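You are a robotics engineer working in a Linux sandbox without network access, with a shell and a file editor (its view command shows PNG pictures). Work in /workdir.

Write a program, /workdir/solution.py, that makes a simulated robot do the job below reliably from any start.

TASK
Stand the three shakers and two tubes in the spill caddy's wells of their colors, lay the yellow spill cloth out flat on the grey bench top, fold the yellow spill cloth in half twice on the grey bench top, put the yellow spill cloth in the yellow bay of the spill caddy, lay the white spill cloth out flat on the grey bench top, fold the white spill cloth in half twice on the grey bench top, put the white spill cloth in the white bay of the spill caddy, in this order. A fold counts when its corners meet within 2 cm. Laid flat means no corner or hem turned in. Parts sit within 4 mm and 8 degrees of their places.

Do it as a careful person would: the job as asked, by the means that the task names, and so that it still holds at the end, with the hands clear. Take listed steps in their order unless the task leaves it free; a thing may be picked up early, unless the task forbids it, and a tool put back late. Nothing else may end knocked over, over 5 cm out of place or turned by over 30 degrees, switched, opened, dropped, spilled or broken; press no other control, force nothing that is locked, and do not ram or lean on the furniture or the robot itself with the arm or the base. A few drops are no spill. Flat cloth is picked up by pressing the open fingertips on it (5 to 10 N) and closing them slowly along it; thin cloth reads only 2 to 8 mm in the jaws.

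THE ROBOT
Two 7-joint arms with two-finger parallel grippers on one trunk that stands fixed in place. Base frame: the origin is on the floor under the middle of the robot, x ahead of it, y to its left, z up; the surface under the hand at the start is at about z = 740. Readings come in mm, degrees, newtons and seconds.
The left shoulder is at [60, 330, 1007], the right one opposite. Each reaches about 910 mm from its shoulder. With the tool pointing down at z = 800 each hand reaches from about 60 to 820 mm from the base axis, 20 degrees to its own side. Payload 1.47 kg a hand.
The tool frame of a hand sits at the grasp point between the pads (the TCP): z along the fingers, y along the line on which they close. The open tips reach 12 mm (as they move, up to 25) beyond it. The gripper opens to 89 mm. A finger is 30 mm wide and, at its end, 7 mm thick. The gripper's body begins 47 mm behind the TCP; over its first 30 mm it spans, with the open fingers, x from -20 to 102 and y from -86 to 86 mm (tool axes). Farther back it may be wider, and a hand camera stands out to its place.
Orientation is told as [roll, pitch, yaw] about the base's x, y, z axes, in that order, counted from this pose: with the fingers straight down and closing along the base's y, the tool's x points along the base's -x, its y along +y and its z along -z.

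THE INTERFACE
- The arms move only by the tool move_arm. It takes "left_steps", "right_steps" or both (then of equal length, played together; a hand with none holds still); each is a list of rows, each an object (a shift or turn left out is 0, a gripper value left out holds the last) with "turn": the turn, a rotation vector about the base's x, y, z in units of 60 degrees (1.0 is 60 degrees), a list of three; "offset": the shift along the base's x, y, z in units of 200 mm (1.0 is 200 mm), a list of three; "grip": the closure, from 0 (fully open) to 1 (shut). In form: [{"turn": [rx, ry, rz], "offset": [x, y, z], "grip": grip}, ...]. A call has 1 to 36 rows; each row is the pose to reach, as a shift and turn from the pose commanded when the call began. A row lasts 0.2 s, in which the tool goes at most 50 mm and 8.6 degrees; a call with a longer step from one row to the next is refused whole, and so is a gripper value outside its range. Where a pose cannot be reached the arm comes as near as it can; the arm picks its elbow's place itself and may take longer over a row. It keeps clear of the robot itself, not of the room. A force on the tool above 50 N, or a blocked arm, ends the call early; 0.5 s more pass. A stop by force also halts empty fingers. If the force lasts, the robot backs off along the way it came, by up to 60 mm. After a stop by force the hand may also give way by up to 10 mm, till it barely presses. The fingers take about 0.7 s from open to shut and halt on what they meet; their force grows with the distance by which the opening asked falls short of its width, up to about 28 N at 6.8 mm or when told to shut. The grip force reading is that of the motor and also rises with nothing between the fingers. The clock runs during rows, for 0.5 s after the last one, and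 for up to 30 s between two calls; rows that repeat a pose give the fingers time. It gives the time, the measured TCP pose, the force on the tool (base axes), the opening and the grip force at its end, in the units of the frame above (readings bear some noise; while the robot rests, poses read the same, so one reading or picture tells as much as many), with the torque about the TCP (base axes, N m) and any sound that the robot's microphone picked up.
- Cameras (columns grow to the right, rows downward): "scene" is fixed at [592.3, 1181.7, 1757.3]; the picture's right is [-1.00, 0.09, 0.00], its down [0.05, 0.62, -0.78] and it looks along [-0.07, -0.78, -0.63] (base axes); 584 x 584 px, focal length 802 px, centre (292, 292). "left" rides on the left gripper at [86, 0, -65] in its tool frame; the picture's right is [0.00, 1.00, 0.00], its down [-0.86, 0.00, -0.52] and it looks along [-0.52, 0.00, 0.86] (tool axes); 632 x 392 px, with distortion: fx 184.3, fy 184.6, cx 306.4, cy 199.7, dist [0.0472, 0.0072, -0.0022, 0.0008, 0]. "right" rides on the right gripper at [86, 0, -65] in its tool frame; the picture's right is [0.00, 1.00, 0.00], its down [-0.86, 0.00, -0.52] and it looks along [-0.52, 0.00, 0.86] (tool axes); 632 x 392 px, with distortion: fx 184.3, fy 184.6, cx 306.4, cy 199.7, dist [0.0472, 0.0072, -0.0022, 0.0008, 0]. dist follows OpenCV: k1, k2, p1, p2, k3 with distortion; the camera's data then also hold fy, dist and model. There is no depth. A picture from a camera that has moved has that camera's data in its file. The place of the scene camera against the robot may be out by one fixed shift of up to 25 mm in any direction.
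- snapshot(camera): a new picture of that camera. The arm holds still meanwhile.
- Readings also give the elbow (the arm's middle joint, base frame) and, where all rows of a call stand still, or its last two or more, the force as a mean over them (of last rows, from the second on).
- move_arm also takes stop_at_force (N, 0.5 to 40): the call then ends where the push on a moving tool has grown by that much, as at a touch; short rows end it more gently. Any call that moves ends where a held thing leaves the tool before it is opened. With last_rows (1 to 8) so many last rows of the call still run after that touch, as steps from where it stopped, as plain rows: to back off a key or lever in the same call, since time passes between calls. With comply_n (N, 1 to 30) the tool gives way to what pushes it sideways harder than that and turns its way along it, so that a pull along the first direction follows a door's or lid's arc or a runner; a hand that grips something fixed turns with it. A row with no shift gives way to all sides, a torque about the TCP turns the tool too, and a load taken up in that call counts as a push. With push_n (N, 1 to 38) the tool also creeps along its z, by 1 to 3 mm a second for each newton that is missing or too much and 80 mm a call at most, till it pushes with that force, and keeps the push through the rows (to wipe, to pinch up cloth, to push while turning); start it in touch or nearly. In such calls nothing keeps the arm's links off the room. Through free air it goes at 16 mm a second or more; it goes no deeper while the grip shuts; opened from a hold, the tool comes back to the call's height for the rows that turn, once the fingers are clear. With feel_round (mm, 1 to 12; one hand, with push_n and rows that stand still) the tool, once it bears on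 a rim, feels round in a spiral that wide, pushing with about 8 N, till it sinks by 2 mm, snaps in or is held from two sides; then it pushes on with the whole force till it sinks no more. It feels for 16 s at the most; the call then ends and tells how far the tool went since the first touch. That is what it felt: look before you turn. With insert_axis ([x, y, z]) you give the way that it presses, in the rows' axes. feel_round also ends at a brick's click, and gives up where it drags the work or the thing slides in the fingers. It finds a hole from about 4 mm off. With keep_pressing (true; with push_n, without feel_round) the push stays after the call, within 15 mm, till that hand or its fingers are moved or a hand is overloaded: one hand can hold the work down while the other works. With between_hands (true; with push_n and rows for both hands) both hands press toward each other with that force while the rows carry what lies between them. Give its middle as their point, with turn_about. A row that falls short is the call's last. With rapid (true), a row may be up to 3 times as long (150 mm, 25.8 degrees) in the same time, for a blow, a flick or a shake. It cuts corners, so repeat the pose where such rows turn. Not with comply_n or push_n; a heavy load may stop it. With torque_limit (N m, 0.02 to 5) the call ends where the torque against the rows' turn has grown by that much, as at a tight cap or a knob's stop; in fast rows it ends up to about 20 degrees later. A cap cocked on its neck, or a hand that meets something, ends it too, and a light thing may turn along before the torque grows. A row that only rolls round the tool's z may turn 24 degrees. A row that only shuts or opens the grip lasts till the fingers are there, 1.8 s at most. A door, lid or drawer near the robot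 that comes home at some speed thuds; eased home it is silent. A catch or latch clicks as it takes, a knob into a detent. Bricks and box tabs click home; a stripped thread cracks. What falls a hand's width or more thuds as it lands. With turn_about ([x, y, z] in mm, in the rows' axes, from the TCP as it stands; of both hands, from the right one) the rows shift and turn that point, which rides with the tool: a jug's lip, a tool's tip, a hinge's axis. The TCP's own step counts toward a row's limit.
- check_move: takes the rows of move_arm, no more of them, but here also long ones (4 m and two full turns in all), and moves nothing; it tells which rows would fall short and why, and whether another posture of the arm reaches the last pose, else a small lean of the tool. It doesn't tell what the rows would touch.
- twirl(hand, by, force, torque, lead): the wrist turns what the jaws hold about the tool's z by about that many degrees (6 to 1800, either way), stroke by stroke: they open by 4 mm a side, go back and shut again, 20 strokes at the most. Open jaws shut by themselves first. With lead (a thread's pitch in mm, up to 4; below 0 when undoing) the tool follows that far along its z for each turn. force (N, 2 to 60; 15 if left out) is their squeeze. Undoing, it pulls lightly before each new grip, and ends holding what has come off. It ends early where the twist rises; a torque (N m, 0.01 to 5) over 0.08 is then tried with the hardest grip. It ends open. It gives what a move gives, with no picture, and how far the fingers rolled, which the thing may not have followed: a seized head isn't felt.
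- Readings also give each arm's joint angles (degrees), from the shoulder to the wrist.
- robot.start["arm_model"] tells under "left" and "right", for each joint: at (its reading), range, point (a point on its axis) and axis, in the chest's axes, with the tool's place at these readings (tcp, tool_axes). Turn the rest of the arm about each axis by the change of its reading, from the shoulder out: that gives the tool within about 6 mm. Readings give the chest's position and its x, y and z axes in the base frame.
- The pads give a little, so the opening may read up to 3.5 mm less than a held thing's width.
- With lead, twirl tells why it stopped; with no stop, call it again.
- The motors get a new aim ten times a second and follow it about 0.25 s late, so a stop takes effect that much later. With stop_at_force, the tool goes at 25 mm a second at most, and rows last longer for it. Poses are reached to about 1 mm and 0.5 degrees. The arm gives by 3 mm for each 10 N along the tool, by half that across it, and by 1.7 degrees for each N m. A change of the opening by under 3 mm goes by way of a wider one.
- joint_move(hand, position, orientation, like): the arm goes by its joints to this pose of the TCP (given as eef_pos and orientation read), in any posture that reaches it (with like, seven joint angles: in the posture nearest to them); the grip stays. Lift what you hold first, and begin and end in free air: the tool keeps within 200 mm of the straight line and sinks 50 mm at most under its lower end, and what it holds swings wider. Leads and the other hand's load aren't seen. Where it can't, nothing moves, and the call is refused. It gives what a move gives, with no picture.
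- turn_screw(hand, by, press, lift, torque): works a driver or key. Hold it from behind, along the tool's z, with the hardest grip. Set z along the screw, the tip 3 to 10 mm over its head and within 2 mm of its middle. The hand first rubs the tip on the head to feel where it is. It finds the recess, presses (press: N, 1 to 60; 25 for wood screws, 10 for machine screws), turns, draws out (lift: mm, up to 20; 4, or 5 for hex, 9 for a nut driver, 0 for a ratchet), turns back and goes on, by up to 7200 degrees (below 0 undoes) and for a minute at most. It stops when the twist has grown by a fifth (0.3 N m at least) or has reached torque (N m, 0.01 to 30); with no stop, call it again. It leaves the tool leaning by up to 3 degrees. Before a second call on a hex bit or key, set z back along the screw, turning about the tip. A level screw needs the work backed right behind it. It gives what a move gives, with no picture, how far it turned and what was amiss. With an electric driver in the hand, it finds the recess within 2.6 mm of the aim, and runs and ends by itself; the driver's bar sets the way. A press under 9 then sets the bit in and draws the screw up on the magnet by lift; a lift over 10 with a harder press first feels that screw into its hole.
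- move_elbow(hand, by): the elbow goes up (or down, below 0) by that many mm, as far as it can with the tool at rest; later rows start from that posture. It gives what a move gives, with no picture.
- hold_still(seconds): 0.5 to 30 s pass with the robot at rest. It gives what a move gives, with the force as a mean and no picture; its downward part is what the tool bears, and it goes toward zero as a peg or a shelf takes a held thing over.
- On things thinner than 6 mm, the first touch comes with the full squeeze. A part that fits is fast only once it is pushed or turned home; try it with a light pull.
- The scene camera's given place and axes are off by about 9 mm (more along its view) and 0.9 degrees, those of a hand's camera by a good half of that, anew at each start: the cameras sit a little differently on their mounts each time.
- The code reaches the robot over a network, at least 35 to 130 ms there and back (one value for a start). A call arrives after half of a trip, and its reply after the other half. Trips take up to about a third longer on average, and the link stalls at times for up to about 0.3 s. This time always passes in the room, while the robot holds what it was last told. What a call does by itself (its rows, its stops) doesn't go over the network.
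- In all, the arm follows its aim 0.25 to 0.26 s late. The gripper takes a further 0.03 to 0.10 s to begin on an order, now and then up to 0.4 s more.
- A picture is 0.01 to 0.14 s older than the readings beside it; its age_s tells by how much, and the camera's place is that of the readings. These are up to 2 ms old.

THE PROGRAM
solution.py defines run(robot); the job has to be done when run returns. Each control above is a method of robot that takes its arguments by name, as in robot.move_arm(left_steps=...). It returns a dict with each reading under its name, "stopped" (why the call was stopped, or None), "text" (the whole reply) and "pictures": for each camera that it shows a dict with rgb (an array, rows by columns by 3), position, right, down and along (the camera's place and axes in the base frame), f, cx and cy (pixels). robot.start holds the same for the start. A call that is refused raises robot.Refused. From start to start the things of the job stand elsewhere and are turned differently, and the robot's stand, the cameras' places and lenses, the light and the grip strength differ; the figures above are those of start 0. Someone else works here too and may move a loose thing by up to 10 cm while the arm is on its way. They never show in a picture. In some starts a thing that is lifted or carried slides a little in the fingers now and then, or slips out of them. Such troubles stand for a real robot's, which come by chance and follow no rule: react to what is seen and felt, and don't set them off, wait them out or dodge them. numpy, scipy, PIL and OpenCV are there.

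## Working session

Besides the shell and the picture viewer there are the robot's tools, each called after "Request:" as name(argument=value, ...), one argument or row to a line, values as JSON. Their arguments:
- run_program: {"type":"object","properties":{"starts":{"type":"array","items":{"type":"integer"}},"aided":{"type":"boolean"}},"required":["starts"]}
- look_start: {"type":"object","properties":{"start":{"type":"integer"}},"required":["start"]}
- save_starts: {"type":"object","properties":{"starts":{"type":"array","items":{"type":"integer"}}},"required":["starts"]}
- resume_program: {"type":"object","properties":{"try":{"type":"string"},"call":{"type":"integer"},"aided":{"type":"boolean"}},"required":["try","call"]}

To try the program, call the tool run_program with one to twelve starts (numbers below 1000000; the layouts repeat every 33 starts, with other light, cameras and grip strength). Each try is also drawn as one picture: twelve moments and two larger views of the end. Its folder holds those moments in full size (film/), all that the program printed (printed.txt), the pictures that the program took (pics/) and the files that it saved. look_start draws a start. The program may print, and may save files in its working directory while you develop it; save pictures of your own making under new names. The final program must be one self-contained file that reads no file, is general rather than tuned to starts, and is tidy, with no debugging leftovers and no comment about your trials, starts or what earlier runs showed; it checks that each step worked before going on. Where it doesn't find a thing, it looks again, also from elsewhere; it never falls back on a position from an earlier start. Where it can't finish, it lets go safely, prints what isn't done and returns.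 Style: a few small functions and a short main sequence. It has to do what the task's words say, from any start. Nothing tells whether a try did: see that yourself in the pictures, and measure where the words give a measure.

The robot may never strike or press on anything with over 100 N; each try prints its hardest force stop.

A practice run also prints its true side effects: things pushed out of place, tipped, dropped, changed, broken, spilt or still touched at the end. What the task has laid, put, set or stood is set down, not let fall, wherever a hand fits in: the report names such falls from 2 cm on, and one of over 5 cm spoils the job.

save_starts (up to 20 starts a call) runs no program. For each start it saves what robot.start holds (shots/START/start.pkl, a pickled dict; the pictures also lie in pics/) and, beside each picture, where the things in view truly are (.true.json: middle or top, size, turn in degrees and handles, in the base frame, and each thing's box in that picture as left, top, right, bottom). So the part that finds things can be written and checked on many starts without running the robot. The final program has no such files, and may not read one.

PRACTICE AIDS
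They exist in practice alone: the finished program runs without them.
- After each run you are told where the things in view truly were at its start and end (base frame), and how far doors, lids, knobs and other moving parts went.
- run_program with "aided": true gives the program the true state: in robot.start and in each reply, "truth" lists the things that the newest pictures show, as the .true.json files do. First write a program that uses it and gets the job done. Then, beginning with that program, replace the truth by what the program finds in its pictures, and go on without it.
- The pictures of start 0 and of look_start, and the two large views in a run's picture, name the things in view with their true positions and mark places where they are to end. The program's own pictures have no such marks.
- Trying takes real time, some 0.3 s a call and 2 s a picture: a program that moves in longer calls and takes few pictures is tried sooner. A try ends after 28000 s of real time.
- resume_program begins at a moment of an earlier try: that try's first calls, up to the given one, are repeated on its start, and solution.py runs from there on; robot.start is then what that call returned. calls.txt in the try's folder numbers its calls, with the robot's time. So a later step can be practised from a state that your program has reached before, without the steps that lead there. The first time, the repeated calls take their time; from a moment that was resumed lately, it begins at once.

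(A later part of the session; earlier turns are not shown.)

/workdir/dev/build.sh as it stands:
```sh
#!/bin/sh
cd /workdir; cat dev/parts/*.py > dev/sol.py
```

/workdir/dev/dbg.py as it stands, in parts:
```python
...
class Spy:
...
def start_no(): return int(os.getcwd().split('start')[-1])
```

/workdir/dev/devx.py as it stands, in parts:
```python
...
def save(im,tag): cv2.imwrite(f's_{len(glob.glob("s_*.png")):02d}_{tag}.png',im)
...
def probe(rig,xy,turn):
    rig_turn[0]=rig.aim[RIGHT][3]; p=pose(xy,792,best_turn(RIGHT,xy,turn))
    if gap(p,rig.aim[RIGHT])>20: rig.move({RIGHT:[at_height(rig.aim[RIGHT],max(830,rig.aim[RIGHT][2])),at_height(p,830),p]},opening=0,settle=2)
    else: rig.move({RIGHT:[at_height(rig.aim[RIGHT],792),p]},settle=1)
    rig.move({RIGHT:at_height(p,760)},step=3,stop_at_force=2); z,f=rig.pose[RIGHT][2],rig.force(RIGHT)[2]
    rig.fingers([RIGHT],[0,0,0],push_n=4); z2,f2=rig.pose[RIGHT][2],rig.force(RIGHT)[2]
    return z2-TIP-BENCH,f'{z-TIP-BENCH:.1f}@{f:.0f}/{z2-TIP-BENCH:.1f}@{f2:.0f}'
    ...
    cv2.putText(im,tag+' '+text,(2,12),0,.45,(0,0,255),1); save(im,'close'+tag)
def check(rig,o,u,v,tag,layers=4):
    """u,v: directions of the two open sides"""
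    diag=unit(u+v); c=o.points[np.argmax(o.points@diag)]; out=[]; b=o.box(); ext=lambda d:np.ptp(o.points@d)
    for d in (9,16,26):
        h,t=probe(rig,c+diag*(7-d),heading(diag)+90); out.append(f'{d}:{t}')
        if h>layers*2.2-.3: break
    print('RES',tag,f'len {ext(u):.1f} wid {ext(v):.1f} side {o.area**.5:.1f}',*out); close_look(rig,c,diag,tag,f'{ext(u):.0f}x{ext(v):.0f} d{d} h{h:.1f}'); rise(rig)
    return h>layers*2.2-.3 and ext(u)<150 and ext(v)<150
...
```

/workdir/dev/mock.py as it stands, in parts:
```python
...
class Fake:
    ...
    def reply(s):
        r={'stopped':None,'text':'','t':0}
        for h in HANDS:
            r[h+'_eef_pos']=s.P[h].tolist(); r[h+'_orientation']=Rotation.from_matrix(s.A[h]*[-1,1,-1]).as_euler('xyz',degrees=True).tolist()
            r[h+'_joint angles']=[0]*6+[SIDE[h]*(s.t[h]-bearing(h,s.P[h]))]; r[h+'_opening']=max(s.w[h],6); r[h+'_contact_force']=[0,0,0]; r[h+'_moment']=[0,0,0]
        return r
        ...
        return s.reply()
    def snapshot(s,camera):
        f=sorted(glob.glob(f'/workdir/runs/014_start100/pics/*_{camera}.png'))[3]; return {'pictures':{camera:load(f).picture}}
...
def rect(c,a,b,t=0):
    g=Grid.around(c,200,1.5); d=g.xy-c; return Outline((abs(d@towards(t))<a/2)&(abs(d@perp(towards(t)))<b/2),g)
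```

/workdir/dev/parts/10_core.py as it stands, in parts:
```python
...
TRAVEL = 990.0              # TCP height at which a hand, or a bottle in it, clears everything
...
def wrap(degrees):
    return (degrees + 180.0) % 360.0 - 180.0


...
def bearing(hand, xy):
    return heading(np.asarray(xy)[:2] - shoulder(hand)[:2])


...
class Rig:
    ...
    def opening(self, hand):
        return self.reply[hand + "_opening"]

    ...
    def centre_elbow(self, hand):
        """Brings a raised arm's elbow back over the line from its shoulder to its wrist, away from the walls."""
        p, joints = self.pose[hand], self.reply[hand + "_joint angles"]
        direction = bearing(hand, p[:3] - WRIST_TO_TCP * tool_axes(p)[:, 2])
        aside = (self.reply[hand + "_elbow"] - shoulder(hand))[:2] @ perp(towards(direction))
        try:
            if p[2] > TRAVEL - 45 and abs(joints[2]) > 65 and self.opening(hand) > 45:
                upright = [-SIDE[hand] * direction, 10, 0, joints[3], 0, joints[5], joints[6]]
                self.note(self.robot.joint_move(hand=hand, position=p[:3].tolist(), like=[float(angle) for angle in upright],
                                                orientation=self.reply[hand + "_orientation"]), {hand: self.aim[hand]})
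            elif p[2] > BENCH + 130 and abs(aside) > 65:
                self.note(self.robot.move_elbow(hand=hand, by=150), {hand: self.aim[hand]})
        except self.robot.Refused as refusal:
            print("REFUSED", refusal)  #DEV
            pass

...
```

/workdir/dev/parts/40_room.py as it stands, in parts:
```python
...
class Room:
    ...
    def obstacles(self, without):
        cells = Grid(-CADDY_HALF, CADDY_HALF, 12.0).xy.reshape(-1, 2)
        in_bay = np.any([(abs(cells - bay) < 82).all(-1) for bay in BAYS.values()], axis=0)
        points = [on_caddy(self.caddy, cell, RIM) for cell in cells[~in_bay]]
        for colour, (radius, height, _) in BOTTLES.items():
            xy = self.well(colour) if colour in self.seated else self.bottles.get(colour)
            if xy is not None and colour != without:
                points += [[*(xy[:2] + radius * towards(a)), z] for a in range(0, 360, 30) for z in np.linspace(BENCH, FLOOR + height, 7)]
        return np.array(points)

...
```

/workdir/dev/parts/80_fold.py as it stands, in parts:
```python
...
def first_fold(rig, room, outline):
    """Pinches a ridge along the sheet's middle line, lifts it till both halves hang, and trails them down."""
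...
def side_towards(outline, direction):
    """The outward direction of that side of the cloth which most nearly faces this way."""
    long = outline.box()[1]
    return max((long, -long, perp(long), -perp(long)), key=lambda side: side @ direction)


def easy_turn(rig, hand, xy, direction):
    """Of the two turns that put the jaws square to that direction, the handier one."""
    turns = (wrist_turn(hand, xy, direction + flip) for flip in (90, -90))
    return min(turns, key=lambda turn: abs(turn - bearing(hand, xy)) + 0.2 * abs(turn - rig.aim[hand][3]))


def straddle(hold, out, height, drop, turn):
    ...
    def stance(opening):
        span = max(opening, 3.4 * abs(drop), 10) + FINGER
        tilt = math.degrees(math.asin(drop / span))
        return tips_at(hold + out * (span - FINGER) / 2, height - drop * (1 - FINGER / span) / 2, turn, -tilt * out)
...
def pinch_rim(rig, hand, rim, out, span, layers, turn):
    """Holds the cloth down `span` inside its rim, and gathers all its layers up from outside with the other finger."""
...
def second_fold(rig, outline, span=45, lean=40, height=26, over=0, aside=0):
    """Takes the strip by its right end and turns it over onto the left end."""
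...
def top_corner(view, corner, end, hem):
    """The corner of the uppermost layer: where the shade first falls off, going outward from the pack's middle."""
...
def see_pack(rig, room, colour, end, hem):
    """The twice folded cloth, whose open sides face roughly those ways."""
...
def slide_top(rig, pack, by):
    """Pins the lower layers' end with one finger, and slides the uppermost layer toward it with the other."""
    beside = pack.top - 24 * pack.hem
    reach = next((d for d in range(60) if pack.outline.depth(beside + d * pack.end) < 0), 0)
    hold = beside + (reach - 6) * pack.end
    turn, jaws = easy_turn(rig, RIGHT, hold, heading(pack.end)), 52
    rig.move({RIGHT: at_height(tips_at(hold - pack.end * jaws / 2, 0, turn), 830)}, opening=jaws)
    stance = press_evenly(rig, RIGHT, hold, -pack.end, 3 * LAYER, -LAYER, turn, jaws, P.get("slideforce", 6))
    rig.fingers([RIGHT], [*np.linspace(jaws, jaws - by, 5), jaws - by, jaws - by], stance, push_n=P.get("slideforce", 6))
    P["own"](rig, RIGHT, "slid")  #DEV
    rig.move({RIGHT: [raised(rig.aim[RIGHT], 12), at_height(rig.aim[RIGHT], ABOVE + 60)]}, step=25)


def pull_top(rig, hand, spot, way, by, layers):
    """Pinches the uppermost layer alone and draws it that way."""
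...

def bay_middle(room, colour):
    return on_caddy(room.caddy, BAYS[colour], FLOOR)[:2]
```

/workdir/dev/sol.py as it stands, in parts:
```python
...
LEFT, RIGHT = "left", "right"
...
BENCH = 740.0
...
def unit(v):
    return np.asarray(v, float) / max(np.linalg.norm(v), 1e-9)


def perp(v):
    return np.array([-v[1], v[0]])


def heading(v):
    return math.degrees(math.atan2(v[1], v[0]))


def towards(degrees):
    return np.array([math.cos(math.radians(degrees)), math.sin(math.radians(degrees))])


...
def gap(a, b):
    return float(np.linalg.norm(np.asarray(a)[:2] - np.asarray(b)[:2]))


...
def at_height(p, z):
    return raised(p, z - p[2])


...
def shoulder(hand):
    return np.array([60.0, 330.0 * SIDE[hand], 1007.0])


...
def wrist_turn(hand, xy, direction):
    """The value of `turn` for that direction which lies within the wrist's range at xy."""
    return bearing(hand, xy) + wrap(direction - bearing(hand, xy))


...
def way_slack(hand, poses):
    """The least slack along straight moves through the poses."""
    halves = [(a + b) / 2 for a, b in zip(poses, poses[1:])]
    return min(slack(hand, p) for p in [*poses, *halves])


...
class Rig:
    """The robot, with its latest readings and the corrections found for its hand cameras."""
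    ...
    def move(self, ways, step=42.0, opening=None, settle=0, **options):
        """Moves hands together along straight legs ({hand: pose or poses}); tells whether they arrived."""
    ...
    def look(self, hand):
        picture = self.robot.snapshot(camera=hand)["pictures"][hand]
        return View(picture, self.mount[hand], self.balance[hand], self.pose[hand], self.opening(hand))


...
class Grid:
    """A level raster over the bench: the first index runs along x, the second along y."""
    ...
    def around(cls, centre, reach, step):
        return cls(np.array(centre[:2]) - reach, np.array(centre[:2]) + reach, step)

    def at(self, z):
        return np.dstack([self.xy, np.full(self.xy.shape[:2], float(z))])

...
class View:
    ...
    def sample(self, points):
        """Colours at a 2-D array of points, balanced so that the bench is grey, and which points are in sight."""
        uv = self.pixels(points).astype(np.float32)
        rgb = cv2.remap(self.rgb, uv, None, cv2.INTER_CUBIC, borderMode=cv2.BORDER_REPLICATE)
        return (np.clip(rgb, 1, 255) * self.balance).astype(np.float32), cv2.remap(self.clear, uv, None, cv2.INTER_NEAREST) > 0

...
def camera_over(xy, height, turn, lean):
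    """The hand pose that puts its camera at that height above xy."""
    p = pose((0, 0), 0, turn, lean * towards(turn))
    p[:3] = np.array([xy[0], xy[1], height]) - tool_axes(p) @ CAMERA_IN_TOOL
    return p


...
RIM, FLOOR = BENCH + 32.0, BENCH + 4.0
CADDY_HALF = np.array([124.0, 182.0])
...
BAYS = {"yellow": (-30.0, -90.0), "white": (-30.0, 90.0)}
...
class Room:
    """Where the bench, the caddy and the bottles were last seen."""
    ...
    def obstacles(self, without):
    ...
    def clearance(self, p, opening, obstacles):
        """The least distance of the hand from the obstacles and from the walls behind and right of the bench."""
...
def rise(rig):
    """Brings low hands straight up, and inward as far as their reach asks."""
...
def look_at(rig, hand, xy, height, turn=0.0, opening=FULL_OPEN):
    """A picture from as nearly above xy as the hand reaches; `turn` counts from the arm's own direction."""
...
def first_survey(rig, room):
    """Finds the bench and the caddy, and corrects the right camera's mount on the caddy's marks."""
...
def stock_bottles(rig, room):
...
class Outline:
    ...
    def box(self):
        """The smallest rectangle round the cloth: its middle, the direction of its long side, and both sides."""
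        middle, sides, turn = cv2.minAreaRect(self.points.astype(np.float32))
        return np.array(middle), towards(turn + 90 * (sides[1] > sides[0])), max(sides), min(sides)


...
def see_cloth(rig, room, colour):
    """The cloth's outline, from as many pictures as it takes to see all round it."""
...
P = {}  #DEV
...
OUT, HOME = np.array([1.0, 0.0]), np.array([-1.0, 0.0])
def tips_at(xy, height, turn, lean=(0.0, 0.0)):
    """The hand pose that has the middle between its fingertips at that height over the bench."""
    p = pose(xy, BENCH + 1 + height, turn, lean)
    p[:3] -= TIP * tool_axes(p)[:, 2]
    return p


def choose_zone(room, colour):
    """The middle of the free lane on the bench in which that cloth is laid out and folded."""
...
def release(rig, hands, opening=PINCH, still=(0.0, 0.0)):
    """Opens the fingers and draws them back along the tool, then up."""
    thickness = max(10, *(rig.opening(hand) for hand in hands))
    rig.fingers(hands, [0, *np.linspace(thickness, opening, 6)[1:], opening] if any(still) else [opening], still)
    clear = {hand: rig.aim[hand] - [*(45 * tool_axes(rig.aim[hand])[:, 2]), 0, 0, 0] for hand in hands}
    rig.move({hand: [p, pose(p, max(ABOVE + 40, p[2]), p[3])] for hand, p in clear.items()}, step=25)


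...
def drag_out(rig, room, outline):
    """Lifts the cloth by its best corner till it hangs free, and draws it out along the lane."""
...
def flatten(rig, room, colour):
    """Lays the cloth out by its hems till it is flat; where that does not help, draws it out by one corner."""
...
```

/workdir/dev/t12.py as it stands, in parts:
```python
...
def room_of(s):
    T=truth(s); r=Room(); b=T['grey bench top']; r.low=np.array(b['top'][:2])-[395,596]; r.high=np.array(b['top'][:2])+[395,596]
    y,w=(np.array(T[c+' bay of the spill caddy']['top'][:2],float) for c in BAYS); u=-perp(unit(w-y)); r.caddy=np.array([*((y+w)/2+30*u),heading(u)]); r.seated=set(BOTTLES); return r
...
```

```bash
cd /workdir; python3 - <<'E'
f='/workdir/dev/parts/80_fold.py'; s=open(f).read()
s=s.replace('3.4 * abs(drop)','2.4 * abs(drop)').replace('[*np.linspace(jaws, jaws - by, 5), jaws - by, jaws - by]','[*np.linspace(jaws, jaws - by, 1 + max(1, int(by / 4))), jaws - by, jaws - by]')
s=s.replace('def bay_middle(','''def lift_pack(rig, pack, out, span, aside):
    """Takes all four layers by that side and lifts till they hang; returns the turn and how far the grip is off the middle."""
    middle = pack.outline.box()[0]
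    reach = ((pack.outline.points - middle) @ out).max()
    turn = easy_turn(rig, RIGHT, middle, heading(out))
    if pinch_rim(rig, RIGHT, middle + aside + out * reach, out, span, 4, turn):
        way = [tips_at(middle + aside + out * (reach - span - back), up, turn) for back, up in ((2, 45), (37, 2 * reach - span + 30))]
        if rig.move({RIGHT: way}, step=14, settle=3):
            P["own"](rig, RIGHT, "hang")  #DEV
            return turn, reach
    release(rig, [RIGHT], span + 5, -out)
    return None


def pack_way(middle, out, reach, span, turn, floor):
    """Poses that lay a hanging pack down round that middle, its held side ending toward `out`."""
    hang, run = 2 * reach - span, reach - span + 8
    profile = ((run + 62, hang + 26, 0), (run + 62, hang - 2, 0), (run + 35, hang - 12, 5), (22, 38, 15), (0, 14, 15))
    return [tips_at(middle + out * (run - back), floor + up, turn, -lean * out) for back, up, lean in profile]


def bay_middle(''')
open(f,'w').write(s)
f='/workdir/dev/mock.py'; s=open(f).read()
s=s.replace("r[h+'_moment']=[0,0,0]","r[h+'_moment']=[0,0,0]; r[h+'_elbow']=(shoulder(h)+[0,90*(s.n%3==0),290]).tolist()").replace("    def snapshot(","    def move_elbow(s,**kw): return s.reply()\n    def joint_move(s,**kw): return s.reply()\n    def snapshot(")
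open(f,'w').write(s)
f='/workdir/dev/devx.py'; s=open(f).read(); s=s[:s.index('def check(')]
s+='''P['own']=own
def record(rig,room,colour,end,hem,tag):
    P['tag']=tag; k=see_pack(rig,room,colour,end,hem); lag=(k.corner-k.top)@np.c_[k.end,k.hem]; rgb,top=P['close']
    im=np.clip(rgb*150/np.median(rgb[:40,:40,1]),0,255).astype('u1'); px=lambda p:tuple(int(v) for v in (((p-k.corner)@np.c_[k.end,k.hem]+64)/.6)[::-1])
    cv2.circle(im,px(k.top),2,(0,0,255),-1); cv2.circle(im,px(k.corner),2,(255,0,0),-1); im=im[::-1,::-1,::-1].transpose(1,0,2).copy()
    cv2.putText(im,tag,(1,118),0,.36,(0,0,160),1); cv2.putText(im,f'{k.size[0]:.0f}x{k.size[1]:.0f} {lag[0]:.0f},{lag[1]:.0f}',(1,130),0,.36,(0,0,160),1); save(im,'pack')
    print('PACK',len(glob.glob('s_*.png'))-1,colour,tag,f'size {k.size[0]:.1f} {k.size[1]:.1f} lag {lag[0]:.1f} {lag[1]:.1f}'); return k,lag
def touch(rig,k):
    diag=unit(k.end+k.hem); out=[]
    for d in (14,22):
        h,t=probe(rig,k.corner+diag*(7-d),heading(diag)+90); out.append(f'{d}:{t}')
        if h>8.5: break
    print('TOUCH',*out); rise(rig)
def ends(rig,o,tag):
    hem=side_towards(o,OUT)
    for e in (perp(hem),-perp(hem)):
        c=o.points[np.argmax(o.points@(e+hem))]; spot=c+25*(e+hem); p=camera_over(spot,BENCH+170,easy_turn(rig,RIGHT,spot,heading(e+hem)),17)
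        rig.move({RIGHT:[at_height(p,900),p]},settle=2); t=top_corner(rig.look(RIGHT),c,e,hem); rgb=P['close'][0]
        im=np.clip(rgb*150/np.median(rgb[:40,:40,1]),0,255).astype('u1')[::-1,::-1,::-1].transpose(1,0,2).copy(); cv2.putText(im,tag+'LR'[int(e[1]<0)],(1,130),0,.36,(0,0,160),1); save(im,'strip')
    rise(rig)
def shift(rig,room,k,out,span,aside,goal=None):
    got=lift_pack(rig,k,out,span,aside)
    if got is None: return
    turn,reach=got
    if goal is None: way=pack_way(room.zone+aside,out,reach,span,turn,0)
    else:
        obst=room.obstacles(None); ways=[]
        for q in range(4):
            d=towards(room.caddy[2]+90*q); w=pack_way(goal+perp(d)*(perp(out)@aside),d,reach,span,wrist_turn(RIGHT,goal,turn+heading(d)-heading(out)),4)
            ways.append((min(way_slack(RIGHT,[at_height(w[0],960),*w]),*[room.clearance(p,20,obst) for p in w],room.clearance(w[-1]+[*(d*18),0,0,0,0],span+5,obst)),q,d,w))
        sc,q,out,way=max(ways); print('bay',[round(w[0]) for w in ways]); rig.move({RIGHT:[at_height(rig.aim[RIGHT],965),at_height(way[0],965)]},step=30,settle=2)
    rig.move({RIGHT:way},step=14); release(rig,[RIGHT],span+5,-out)
'''
open(f,'w').write(s)
E
cat > solution.py <<'E'
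import sys; sys.path.insert(0,'/workdir/dev')
from sol import *
from dbg import *
from devx import *
FOLDS=[dict(span=45,lean=38),dict(span=32,lean=38),dict(span=45,lean=48,height=28,aside=20),dict(span=26,lean=45,height=22,aside=15),dict(span=38,lean=48,height=24,over=6),dict(span=38,lean=38,height=26,aside=32)]
MOVES=[('crease',45,0),('crease',45,22),('crease',32,0),('end',48,25),('hem',45,30),('crease',58,10),('crease',32,30)]
def cycle(rig,room,colour,n,j):
    o=flatten(rig,room,colour); print('FLAT')
    first_fold(rig,room,o); P['tag']='fold1'; room.cloths[colour]=np.array([room.low[0]+215,room.zone[1]]); o=see_cloth(rig,room,colour)
    if not (243<o.box()[2]<264 and o.box()[3]<137): print('BADFOLD1'); return None
    ends(rig,o,'f1')
    if (n//6+j)%4==3:
        hem=side_towards(o,OUT); e=perp(hem); c=o.points[np.argmax(o.points@(e+hem))]
        pull_top(rig,RIGHT,c-38*e-28*hem,e,12,2); P['tag']='shear'; o=see_cloth(rig,room,colour); ends(rig,o,'sh'); print('SHEAR')
    f=(n+j)%6; print('FOLD',f,FOLDS[f]); second_fold(rig,o,**FOLDS[f])
    k,lag=record(rig,room,colour,perp(OUT),OUT,f'fold{f}')
    if max(k.size)>165: return k
    for way in (['slide','pull'],['pull','slide'])[(n//3+j)%2]:
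        if 11<lag[0]<45:
            if way=='slide': slide_top(rig,k,min(lag[0]-5,22))
            else: pull_top(rig,RIGHT,k.top-35*k.end-24*k.hem,k.end,lag[0]-3,4)
            k,lag=record(rig,room,colour,k.end,k.hem,way)
    touch(rig,k)
    for m in range(2):
        if max(k.size)>155: break
        q=(n+2*j+3*m)%7; side,span,off=MOVES[q]; out,across={'crease':(-k.hem,k.end),'end':(k.end,k.hem),'hem':(k.hem,k.end)}[side]
        shift(rig,room,k,out,span,across*off); room.cloths[colour]=room.zone
        k,lag=record(rig,room,colour,k.end,k.hem,f'{side}{span}+{off}')
        if np.linalg.norm(lag)<26: touch(rig,k)
    return k
def run(robot):
    np.set_printoptions(precision=1,suppress=True,linewidth=250)
    s=Spy(robot); rig=Rig(s); room=Room(); n=start_no()
    try:
        first_survey(rig,room)
        print('bench',room.low,room.high,'caddy',room.caddy,'mount',rig.mount[RIGHT])
        stock_bottles(rig,room); print('BOTTLES DONE')
        for ci,colour in enumerate(BAYS):
            choose_zone(room,colour); print('zone',room.zone); P['tag']='first'
            for j in range(3):
                k=cycle(rig,room,colour,n,2*ci+j)
                if k is None: continue
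                if j>0 or time.time()-s.t0>3000: break
                rise(rig); drag_out(rig,room,k.outline,[min(k.outline.corners,key=lambda c:gap(c.place,k.corner))]); P['tag']='undo'
            if ci==0:
                shift(rig,room,k,-k.hem,45,k.end*10,goal=bay_middle(room,colour))
                w=look_at(rig,RIGHT,bay_middle(room,colour),1000,0); save(np.clip(w.sample(Grid.around(bay_middle(room,colour),110,.78).at(752))[0],0,255).astype('u1')[::-1,::-1,::-1],'bay')
        print('DONE')
    except Exception: print(traceback.format_exc())
E
sh dev/build.sh; cat dev/t14.py | head -30; cat dev/t12.py | head -20
```

```text
from mock import *
import tempfile; os.chdir(tempfile.mkdtemp()); np.set_printoptions(precision=0,suppress=True,linewidth=200)
import io,contextlib
ims=[]
for s,kw in ((100,7),(101,12),(105,10),(111,7)):
  for col,k in (('yellow',0),('white',kw)):
    r=room_of(s); choose_zone(r,col); f=Fake(); rig=Rig(f); o,im,g=outline_of(f'014_start{s}',k)
    with contextlib.redirect_stdout(io.StringIO()):
        slide_in(rig,r,o); o,im,g=outline_of(f'014_start{s}',k,r.zone+[20,0]); plan=find_hem(r,o)
        px=lambda p: tuple(int(v) for v in ((g.xy[-1,-1]-p)/1.25)[::-1])
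        if plan:
            for h,p in plan[0].items():
                for d in (-25,25): q=p[:2]+d*perp(towards(p[3])); cv2.line(im,px(q-15*towards(p[3])),px(q+15*towards(p[3])),(255,0,0) if h==LEFT else (0,0,255),3)
                cv2.line(im,px(p[:2]),px(p[:2]+60*towards(p[3])),(0,255,0),1)
            lay_out(rig,r,*plan)
        ims.append(im[...,::-1])
        for fb in ('corner','middle'): P['fallback']=fb; drag_out(rig,r,o)
        first_fold(rig,r,rect(r.zone,250,250,4)); st=rect(np.array([r.low[0]+215,r.zone[1]]),128,254,2)
        devx.fold_a(rig,r,st,lean=36,h=26); devx.fold_b(rig,r,st); devx.fold_c(rig,r,st); pk=rect(r.zone,128,130,3); u,v=devx.frame(pk,perp(OUT),OUT)
        devx.check(rig,pk,u,v,'x')
        for out in (u,v,-u,-v): devx.shift_pack(rig,r,pk,out)
        devx.shift_pack(rig,r,pk,u,goal=bay_middle(r,col))
    print(s,col,plan and [p[3:] for p in plan[0].values()],plan and plan[1:],f.n,len(f.low),f.low[:2])
show(ims,4,.9)
from off import *
np.set_printoptions(precision=0,suppress=True)
def room_of(s):
    T=truth(s); r=Room(); b=T['grey bench top']; r.low=np.array(b['top'][:2])-[395,596]; r.high=np.array(b['top'][:2])+[395,596]
    y,w=(np.array(T[c+' bay of the spill caddy']['top'][:2],float) for c in BAYS); u=-perp(unit(w-y)); r.caddy=np.array([*((y+w)/2+30*u),heading(u)]); r.seated=set(BOTTLES); return r
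if __name__=='__main__':
  for s in range(33):
    r=room_of(s); out=[]
    for c in BAYS:
        choose_zone(r,c); turns={LEFT:90,RIGHT:-90}
        sl=[min(way_slack(h,hem_way(r,turns,205,d)[h]) for h in HANDS) for d in (HOME,OUT)]
        xy=on_caddy(r.caddy,BAYS[c],0)[:2]; ob=r.obstacles(None); res=[]
        for k in range(4):
            for lean in (0,10,20,30,40):
                t=wrist_turn(RIGHT,xy,r.caddy[2]+90*k); p=pose(xy,782,t,lean*towards(bearing(RIGHT,xy)))
                if way_slack(RIGHT,[p,at_height(p,930)])>0: break
            res.append(f'{lean}/{r.clearance(p,60,ob):.0f}')
        out.append(f'z{r.zone[1]:4.0f} lay {sl[0]:.0f} {sl[1]:.0f} bay {xy} '+' '.join(res))
    print(s,' | '.join(out))
```

```bash
cd /workdir; python3 - <<'E'
f='/workdir/dev/parts/10_core.py'; s=open(f).read()
s=s.replace("if p[2] > TRAVEL - 45 and abs(joints[2]) > 65 and self.opening(hand) > 45:","if p[2] > TRAVEL - 45 and gap(p, (400, 0)) < 400 and abs(joints[2]) > 65 and self.opening(hand) > 45:")
open(f,'w').write(s)
E
sh dev/build.sh; cat > dev/t17.py <<'E'
from mock import *
import tempfile,io,contextlib,sol; os.chdir(tempfile.mkdtemp()); np.set_printoptions(precision=0,suppress=True,linewidth=200)
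sys.path.insert(0,'/workdir'); import solution as S
def fake_see(rig,room,colour):
    t=P.get('tag'); sol.look_at(rig,RIGHT,room.zone,1120)
    return rect(room.zone,249,249,4) if t in('first','undo') else rect(np.array([room.low[0]+215,room.zone[1]]),128,254,2) if t in ('fold1','shear') else rect(room.zone+[15,60],128,131,3)
sol.see_cloth=S.see_cloth=fake_see
real=sol.top_corner
def tc(v,c,e,h): real(v,c,e,h); return c-20*e-4*h
sol.top_corner=devx.top_corner=tc
for s in (100,101,105,111,108,28):
  for ci,col in enumerate(BAYS):
    r=room_of(s); choose_zone(r,col); f=Fake(); rig=Rig(f)
    with contextlib.redirect_stdout(io.StringIO()) as o:
        for j in range(4):
            P['tag']='first'; k=S.cycle(rig,r,col,s,j); rise(rig); drag_out(rig,r,k.outline,[min(k.outline.corners,key=lambda c:gap(c.place,k.corner))])
        devx.shift(rig,r,k,-k.hem,45,k.end*10,goal=bay_middle(r,col))
    print(s,col,f.n,len(f.low),f.low[:1],f.low[-1:],[l for l in o.getvalue().split('\n') if l.startswith('bay')])
E
cd dev; time python3 t17.py
```

```text
Traceback (most recent call last):
  File "/workdir/dev/t17.py", line 13, in <module>
    r=room_of(s); choose_zone(r,col); f=Fake(); rig=Rig(f)
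                                        ~~~~^^
  File "/workdir/dev/mock.py", line 7, in __init__
    s.P={h:PARKED[h][:3].copy() for h in HANDS}; s.A={h:tool_axes(PARKED[h]) for h in HANDS}; s.w={h:88.6 for h in HANDS}; s.t={h:0. for h in HANDS}; s.start=s.reply(); s.low=[]; s.n=0
                                                                                                                                                              ~~~~~~~^^
  File "/workdir/dev/mock.py", line 12, in reply
    r[h+'_joint angles']=[0]*6+[SIDE[h]*(s.t[h]-bearing(h,s.P[h]))]; r[h+'_opening']=max(s.w[h],6); r[h+'_contact_force']=[0,0,0]; r[h+'_moment']=[0,0,0]; r[h+'_elbow']=(shoulder(h)+[0,90*(s.n%3==0),290]).tolist()
                                                                                                                                                                                             ^^^
AttributeError: 'Fake' object has no attribute 'n'

real	0m0.459s
user	0m0.537s
sys	0m0.047s
```

```bash
cd /workdir/dev; sed -i 's/s.start=s.reply(); s.low=\[\]; s.n=0/s.low=[]; s.n=0; s.start=s.reply()/' mock.py; time python3 t17.py
```

```text
Traceback (most recent call last):
  File "/workdir/dev/t17.py", line 16, in <module>
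    P['tag']='first'; k=S.cycle(rig,r,col,s,j); rise(rig); drag_out(rig,r,k.outline,[min(k.outline.corners,key=lambda c:gap(c.place,k.corner))])
                        ~~~~~~~^^^^^^^^^^^^^^^
  File "/workdir/solution.py", line 15, in cycle
    f=(n+j)%6; print('FOLD',f,FOLDS[f]); second_fold(rig,o,**FOLDS[f])
                                         ~~~~~~~~~~~^^^^^^^^^^^^^^^^^^
  File "/workdir/dev/sol.py", line 1412, in second_fold
    if pinch_rim(rig, LEFT, middle + out * length / 2, out, span, 2, turn):
       ~~~~~~~~~^^^^^^^^^^^^^^^^^^^^^^^^^^^^^^^^^^^^^^^^^^^^^^^^^^^^^^^^^^
  File "/workdir/dev/sol.py", line 1402, in pinch_rim
    print("RIM", span, layers, rig.opening(hand), rig.reply[hand + "_grip_force"])  #DEV
                                                  ~~~~~~~~~^^^^^^^^^^^^^^^^^^^^^^
KeyError: 'left_grip_force'

real	0m0.456s
user	0m0.614s
sys	0m0.036s
```

```bash
cd /workdir/dev; sed -i "s/r\[h+'_moment'\]=\[0,0,0\];/r[h+'_moment']=[0,0,0]; r[h+'_grip_force']=0;/" mock.py; time python3 t17.py
```

```text
100 yellow 378 51 [('left', array([417., -13., 815.,   2.,   1., -38.]), -10)] [('left', array([414.,  49., 804.,   2.,   1., -38.]), -8)] ['bay [0, 0, -33, 5]']
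100 white 382 20 [('left', array([416.,  99., 807.,   2.,   1., -41.]), -4)] [('left', array([416., 119., 786.,   2.,   1., -38.]), 0)] ['bay [0, 0, -33, 5]']
101 yellow 381 162 [('right', array([548., 204., 900., 137., -12.,  12.]), -18)] [('right', array([550., 206., 830., 138., -13.,  11.]), -12)] ['bay [0, 0, 0, -25]']
101 white 381 162 [('right', array([548., 204., 900., 137., -12.,  12.]), -18)] [('right', array([550., 206., 830., 138., -13.,  11.]), -12)] ['bay [0, 0, 0, 5]']
105 yellow 437 55 [('left', array([ 488., -196.,  764.,    2.,   -0.,   13.]), -4)] [('left', array([465.,  22., 786.,   2.,   1., -38.]), -2)] ['bay [0, 0, 0, -19]']
105 white 437 56 [('right', array([506., 217., 900., -43.,  12., -12.]), -6)] [('right', array([506., 217., 894., -42.,  13., -11.]), -4)] ['bay [0, 0, 0, -76]']
111 yellow 438 49 [('left', array([431.,  51., 807.,   2.,   1., -38.]), -1)] [('left', array([415.,  72., 786.,   2.,   1., -38.]), -13)] ['bay [0, -13, 0, 5]']
111 white 444 31 [('left', array([430., 123., 789.,   2.,   1., -43.]), -6)] [('left', array([416., 119., 786.,   2.,   1., -38.]), 0)] ['bay [0, -56, -29, 5]']
108 yellow 382 209 [('right', array([533., 207., 911., 130., -11.,  12.]), -5)] [('right', array([ 328., -280.,  826.,   69.,   14.,   -5.]), -13)] ['bay [0, 0, 0, -62]']
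108 white 382 948 [('right', array([503., 249., 934., 117.,  -7.,  12.]), -9)] [('right', array([437., 251., 965.,  93.,   0.,   0.]), -4)] ['bay [0, 0, 0, -4]']
28 yellow 381 273 [('right', array([533., 229., 911., 130., -11.,  12.]), -20)] [('right', array([522., 190., 954., 130., -12.,  11.]), -3)] ['bay [0, -39, -63, -48]']
28 white 383 548 [('right', array([518., 229., 923., 123.,  -9.,  12.]), -7)] [('right', array([523., 203., 954., 130., -12.,  11.]), -11)] ['bay [0, 0, -81, 5]']
real	0m27.313s
user	0m27.169s
sys	0m0.336s
```

```bash
cd /workdir/dev; cat > t18.py <<'E'
from mock import *
np.set_printoptions(precision=0,suppress=True,linewidth=200)
for s in range(33):
    r=room_of(s); ob=r.obstacles(None); line=f'{s:2d} t{wrap(r.caddy[2]):5.0f} '
    for col in BAYS:
        choose_zone(r,col); goal=bay_middle(r,col); res=[]
        for q in range(4):
          for flip in (90,-90):
            d=towards(r.caddy[2]+90*q); w=pack_way(goal,d,64,45,wrist_turn(RIGHT,goal,heading(d)+flip),4)
            sl=way_slack(RIGHT,[at_height(w[0],960),*w]); cl=min(*[r.clearance(p,20,ob) for p in w],r.clearance(w[-1]+[*(d*14),0,0,0,0],50,ob))
            res.append('  .  ' if cl<2 or sl<0 else f'{min(sl,99):2.0f}/{cl:2.0f}')
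        line+=f'z{r.zone[1]:4.0f} {goal} '+' '.join(res)+' | '
    print(line)
E
python3 t18.py
```

```text
 0 t  107 z  20 [ 531. -392.]   .     .   99/ 5   .     .     .     .   99/ 9 | z  20 [ 358. -444.]   .     .   14/ 5   .     .     .     .   52/ 9 | 
 1 t   67 z -82 [ 558. -607.]   .     .   55/ 5   .     .     .     .   52/ 9 | z  20 [ 392. -538.]   .     .   59/ 5 59/ 5   .     .     .   99/ 9 | 
 2 t  -49 z  94 [ 420. -383.]   .     .   31/ 5   .     .     .     .     .   | z  94 [ 556. -265.]   .     .   70/ 5 99/ 5   .     .     .   30/ 9 | 
 3 t  -43 z  18 [ 434. -498.]   .     .     .     .     .     .     .     .   | z  20 [ 556. -365.]   .     .   31/ 5 99/ 5   .     .     .     .   | 
 4 t -117 z  30 [ 587. -321.]   .     .   99/ 5   .     .     .     .   99/ 9 | z  30 [ 747. -403.]   .     .     .     .     .     .     .     .   | 
 5 t   82 z  54 [ 670. -362.]   .     .   17/ 5   .     .     .     .   11/ 9 | z  54 [ 491. -337.]   .     .   97/ 5 97/ 5   .     .     .   99/ 9 | 
 6 t  -22 z -82 [ 431. -606.]   .     .     .     .     .     .     .     .   | z  20 [ 497. -439.]   .     .     .   99/ 5   .     .     .     .   | 
 7 t   91 z  20 [ 594. -476.]   .     .   72/ 5   .     .     .     .   71/ 9 | z  20 [ 414. -478.]   .     .   62/ 5 45/ 5   .     .     .   99/ 9 | 
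 8 t   68 z  22 [ 595. -450.]   .     .   76/ 5   .     .     .     .   73/ 9 | z  22 [ 429. -383.]   .     .   42/ 5 42/ 5   .     .     .   88/ 9 | 
 9 t  -21 z 110 [ 385. -312.]   .     .     .     .     .     .     .     .   | z 180 [ 448. -144.]   .     .   46/ 5 99/ 5   .     .     .     .   | 
10 t  -80 z  18 [ 515. -353.]   .     .   99/ 5   .     .     .     .   91/ 9 | z  20 [ 693. -321.]   .     .     .     .     .     .     .     .   | 
11 t  108 z  20 [ 657. -394.]   .     .   31/ 5   .     .     .     .   28/ 9 | z  20 [ 486. -450.]   .     .   99/ 5 21/ 5   .     .     .   99/ 9 | 
12 t  123 z -32 [ 583. -551.]   .     .   80/ 5   .     .     .     .   91/ 9 | z  20 [ 431. -648.]   .     .     .     .     .     .     .   99/ 9 | 
13 t  113 z  54 [ 564. -349.]   .     .   99/ 5   .     .     .     .   99/ 9 | z  54 [ 398. -418.]   .     .   44/ 5  0/ 5   .     .     .   79/ 9 | 
14 t -118 z  18 [ 410. -376.]   .     .   73/ 5   .     .     .     .   29/ 9 | z  20 [ 569. -461.]   .     .   98/ 5 98/ 5   .     .     .   98/ 9 | 
15 t  156 z  94 [ 480. -277.]   .     .   99/ 5   .     .     .     .   99/ 9 | z  94 [ 407. -441.]   .     .   99/ 5   .     .     .     .   99/ 9 | 
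16 t   -6 z -32 [ 450. -581.]   .     .     .     .     .     .     .    5/ 9 | z  20 [ 469. -402.]   .     .     .   99/ 5   .     .     .     .   | 
17 t -179 z  42 [ 641. -276.]   .     .   93/ 5   .     .     .     .   99/ 9 | z  42 [ 643. -456.]   .     .   95/ 5   .     .     .     .   73/ 9 | 
18 t   85 z  20 [ 637. -391.]   .     .   45/ 5   .     .     .     .   41/ 9 | z  20 [ 458. -375.]   .     .   65/ 5 65/ 5   .     .     .   99/ 9 | 
19 t  160 z  90 [ 650. -275.]   .     .   65/ 5   .     .     .     .   79/ 9 | z  90 [ 588. -444.]   .     .     .     .     .     .     .   99/ 9 | 
20 t  105 z -82 [ 666. -634.]   .     .     .     .     .     .     .     .   | z  20 [ 492. -680.]   .     .   90/ 5   .     .     .     .   99/ 9 | 
21 t -174 z  20 [ 605. -364.]   .     .   99/ 5   .     .     .     .   99/ 9 | z  20 [ 623. -543.]   .     .   69/ 5  8/ 3   .     .     .   55/ 9 | 
22 t  115 z 118 [ 565. -287.]   .     .   99/ 5   .     .     .     .   99/ 9 | z 118 [ 402. -363.]   .     .   30/ 5 17/ 5   .     .     .   69/ 9 | 
23 t   90 z  20 [ 730. -477.]   .     .     .     .     .     .     .     .   | z  20 [ 550. -477.]   .     .   99/ 5 83/ 5   .     .     .   99/ 9 | 
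24 t  144 z  62 [ 535. -285.]   .     .   99/ 5   .     .     .     .   99/ 9 | z 106 [ 430. -431.]   .     .   99/ 5   .     .     .     .   99/ 9 | 
25 t  126 z  20 [ 617. -415.]   .     .   76/ 5   .     .     .     .   82/ 9 | z  20 [ 471. -520.]   .     .   99/ 5   .     .     .     .   99/ 9 | 
26 t   70 z  98 [ 690. -369.]   .     .     .     .     .     .     .     .   | z  98 [ 521. -306.]   .     .   55/ 5 99/ 5   .     .     .   92/ 9 | 
27 t   29 z  26 [ 604. -504.]   .     .   14/ 5   .     .     .     .   50/ 9 | z  34 [ 517. -346.]   .     .     .   99/ 5   .     .     .   13/ 9 | 
28 t   97 z 132 [ 721. -228.]   .     .     .     .     .     .     .     .   | z 146 [ 543. -251.]   .     .   99/ 5 99/ 5   .     .     .   99/ 9 | 
29 t    9 z  78 [ 389. -442.]   .     .     .     .     .     .     .    2/ 9 | z  78 [ 361. -264.]   .     .     .   80/ 5   .     .     .     .   | 
30 t   96 z  18 [ 568. -401.]   .     .   99/ 5   .     .     .     .   99/ 9 | z  20 [ 389. -421.]   .     .   18/ 5 18/ 5   .     .     .   63/ 9 | 
31 t  113 z  30 [ 570. -363.]   .     .   99/ 5   .     .     .     .   99/ 9 | z  42 [ 404. -434.]   .     .   58/ 5   .     .     .     .   90/ 9 | 
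32 t  -69 z -32 [ 353. -486.]   .     .   29/ 5   .     .     .     .     .   | z  20 [ 521. -421.]   .     .   72/ 5 99/ 5   .     .     .   29/ 9 | 
```

```bash
cd /workdir/dev; python3 - <<'E'
f='parts/40_room.py'; s=open(f).read()
s=s.replace('''        cells = Grid(-CADDY_HALF, CADDY_HALF, 12.0).xy.reshape(-1, 2)
        in_bay = np.any([(abs(cells - bay) < 82).all(-1) for bay in BAYS.values()], axis=0)
''','''        cells = Grid((-120, -178), (120, 178), 178 / 15).xy.reshape(-1, 2)
        in_bay = np.any([(abs(cells - bay) < 86).all(-1) for bay in BAYS.values()], axis=0)
''')
open(f,'w').write(s)
f='parts/80_fold.py'; s=open(f).read()
i=s.index('def pack_way('); j=s.index('def bay_middle(')
s=s[:i]+'''def pack_way(middle, out, reach, span, turn, floor, slant=np.zeros(2)):
    """Poses that lay a hanging pack down round that middle, its held side ending toward `out`."""
    hang, run = 2 * reach - span, reach - span + 8
    profile = ((run + 62, hang + 26, 0), (run + 62, hang - 2, 0), (run + 35, hang - 12, 5), (22, 38, 15), (0, 14, 15))
    return [tips_at(middle + out * (run - back), floor + up, turn, slant - max(lean + slant @ out, 0) * out) for back, up, lean in profile]


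def bay_ways(room, colour, reach, span, flip):
    """The ways to lay a pack into its bay with the hand's camera on that side of it, as (cost, out, poses)."""
    middle, obstacles = bay_middle(room, colour), room.obstacles(None)
    ahead = towards(bearing(RIGHT, middle))
    for quarter, lean in itertools.product(range(4), (0, 10, 20, 30, 40)):
        out = towards(room.caddy[2] + 90 * quarter)
        way = pack_way(middle, out, reach, span, wrist_turn(RIGHT, middle, heading(out) + flip), FLOOR - BENCH, lean * ahead)
        spare = way_slack(RIGHT, [at_height(way[0], 940), *way])
        if spare > 0:
            free = min(room.clearance(way[-1] + [*(14 * out), 0, 0, 0, 0], span + 5, obstacles), *(room.clearance(p, 20, obstacles) for p in way))
            if free > 1:
                yield lean * (0.2 + abs(ahead @ perp(out)) + max(ahead @ out, 0)) / 10 - min(spare, 20) / 20 - min(free, 10) / 10, out, way


'''+s[j:]
open(f,'w').write(s)
E
sh build.sh; cat > t18.py <<'E'
from mock import *
np.set_printoptions(precision=0,suppress=True,linewidth=200)
for s in range(33):
    r=room_of(s); line=f'{s:2d} t{wrap(r.caddy[2]):5.0f} '
    for col in BAYS:
        for flip in (90,-90):
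            w=min(bay_ways(r,col,64,45,flip),key=lambda w:w[0],default=None)
            line+='     none      ' if w is None else f'{w[0]:4.1f} d{heading(w[1]):4.0f} l{np.linalg.norm(w[2][0][4:]):2.0f} '
        line+='| '
    print(line)
E
python3 t18.py
```

```text
 0 t  107 -1.7 d-163 l 0 -1.5 d  17 l 0 | -1.7 d -73 l 0 -1.7 d  17 l 0 | 
 1 t   67 -1.7 d 157 l 0 -1.5 d -23 l 0 | -1.7 d-113 l 0 -1.7 d -23 l 0 | 
 2 t  -49 -1.7 d  41 l 0 -1.7 d 131 l 0 | -1.5 d  41 l 0 -1.7 d-139 l 0 | 
 3 t  -43 -1.7 d 137 l 0 -1.7 d 137 l 0 | -1.5 d 137 l 0 -1.7 d 137 l 0 | 
 4 t -117 -1.7 d -27 l 0 -1.7 d  63 l 0 |  0.7 d  63 l 9 -0.4 d 153 l20 | 
 5 t   82 -1.7 d -98 l 0 -1.1 d  -8 l 0 | -1.7 d -98 l 0 -1.7 d  -8 l 0 | 
 6 t  -22 -1.7 d 158 l 0 -1.7 d 158 l 0 | -1.7 d 158 l 0 -1.7 d 158 l 0 | 
 7 t   91 -1.7 d-179 l 0 -1.5 d   1 l 0 | -1.7 d -89 l 0 -1.7 d   1 l 0 | 
 8 t   68 -1.7 d 158 l 0 -1.5 d -22 l 0 | -1.7 d-112 l 0 -1.7 d -22 l 0 | 
 9 t  -21 -0.8 d 159 l 0 -0.8 d 159 l 0 | -1.5 d  69 l 0 -1.7 d 159 l 0 | 
10 t  -80 -1.7 d  10 l 0 -1.7 d 100 l 0 |      none      -1.7 d 100 l 0 | 
11 t  108 -1.7 d -72 l 0 -1.5 d  18 l 0 | -1.7 d -72 l 0 -1.7 d  18 l 0 | 
12 t  123 -1.7 d -57 l 0 -1.7 d -57 l 0 | -1.2 d-147 l 0 -1.7 d  33 l 0 | 
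13 t  113 -1.7 d -67 l 0 -1.5 d  23 l 0 | -1.7 d -67 l 0 -1.7 d -67 l 0 | 
14 t -118 -1.7 d -28 l 0 -1.7 d  62 l 0 | -1.5 d -28 l 0 -1.7 d 152 l 0 | 
15 t  156 -1.7 d-114 l 0 -1.7 d -24 l 0 | -1.7 d -24 l 0 -1.7 d -24 l 0 | 
16 t   -6 -1.7 d 174 l 0 -1.7 d 174 l 0 | -1.7 d 174 l 0 -1.7 d 174 l 0 | 
17 t -179 -1.7 d   1 l 0 -1.7 d   1 l 0 | -1.7 d   1 l 0 -1.7 d   1 l 0 | 
18 t   85 -1.7 d -95 l 0 -1.5 d  -5 l 0 | -1.7 d -95 l 0 -1.7 d  -5 l 0 | 
19 t  160 -1.7 d -20 l 0 -1.7 d -20 l 0 | -1.7 d -20 l 0 -1.7 d -20 l 0 | 
20 t  105 -0.8 d-165 l10  1.6 d -75 l15 | -1.7 d -75 l 0 -1.7 d  15 l 0 | 
21 t -174 -1.7 d   6 l 0 -1.7 d   6 l 0 | -1.7 d   6 l 0 -1.7 d  96 l 0 | 
22 t  115 -1.7 d-155 l 0 -1.5 d  25 l 0 | -1.7 d -65 l 0 -1.7 d  25 l 0 | 
23 t   90 -1.1 d -90 l 0      none      | -1.7 d -90 l 0 -1.7 d  -0 l 0 | 
24 t  144 -1.7 d -36 l 0 -1.7 d -36 l 0 | -1.7 d -36 l 0 -1.7 d  54 l 0 | 
25 t  126 -1.7 d -54 l 0 -1.7 d -54 l 0 | -1.7 d -54 l 0 -1.7 d  36 l 0 | 
26 t   70 -1.7 d-110 l 0 -0.3 d 160 l20 | -1.7 d-110 l 0 -1.7 d -20 l 0 | 
27 t   29 -1.7 d-151 l 0 -1.5 d -61 l 0 | -1.7 d-151 l 0 -1.7 d-151 l 0 | 
28 t   97 -1.7 d -83 l 0      none      | -1.7 d -83 l 0 -1.7 d   7 l 0 | 
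29 t    9 -1.7 d-171 l 0 -1.7 d-171 l 0 | -0.5 d -81 l10 -1.5 d  99 l 0 | 
30 t   96 -1.7 d-174 l 0 -1.5 d   6 l 0 | -1.7 d -84 l 0 -1.7 d   6 l 0 | 
31 t  113 -1.7 d -67 l 0 -1.5 d  23 l 0 | -1.7 d -67 l 0 -1.7 d  23 l 0 | 
32 t  -69 -1.7 d  21 l 0 -1.7 d 111 l 0 | -1.5 d  21 l 0 -1.7 d 111 l 0 | 
```

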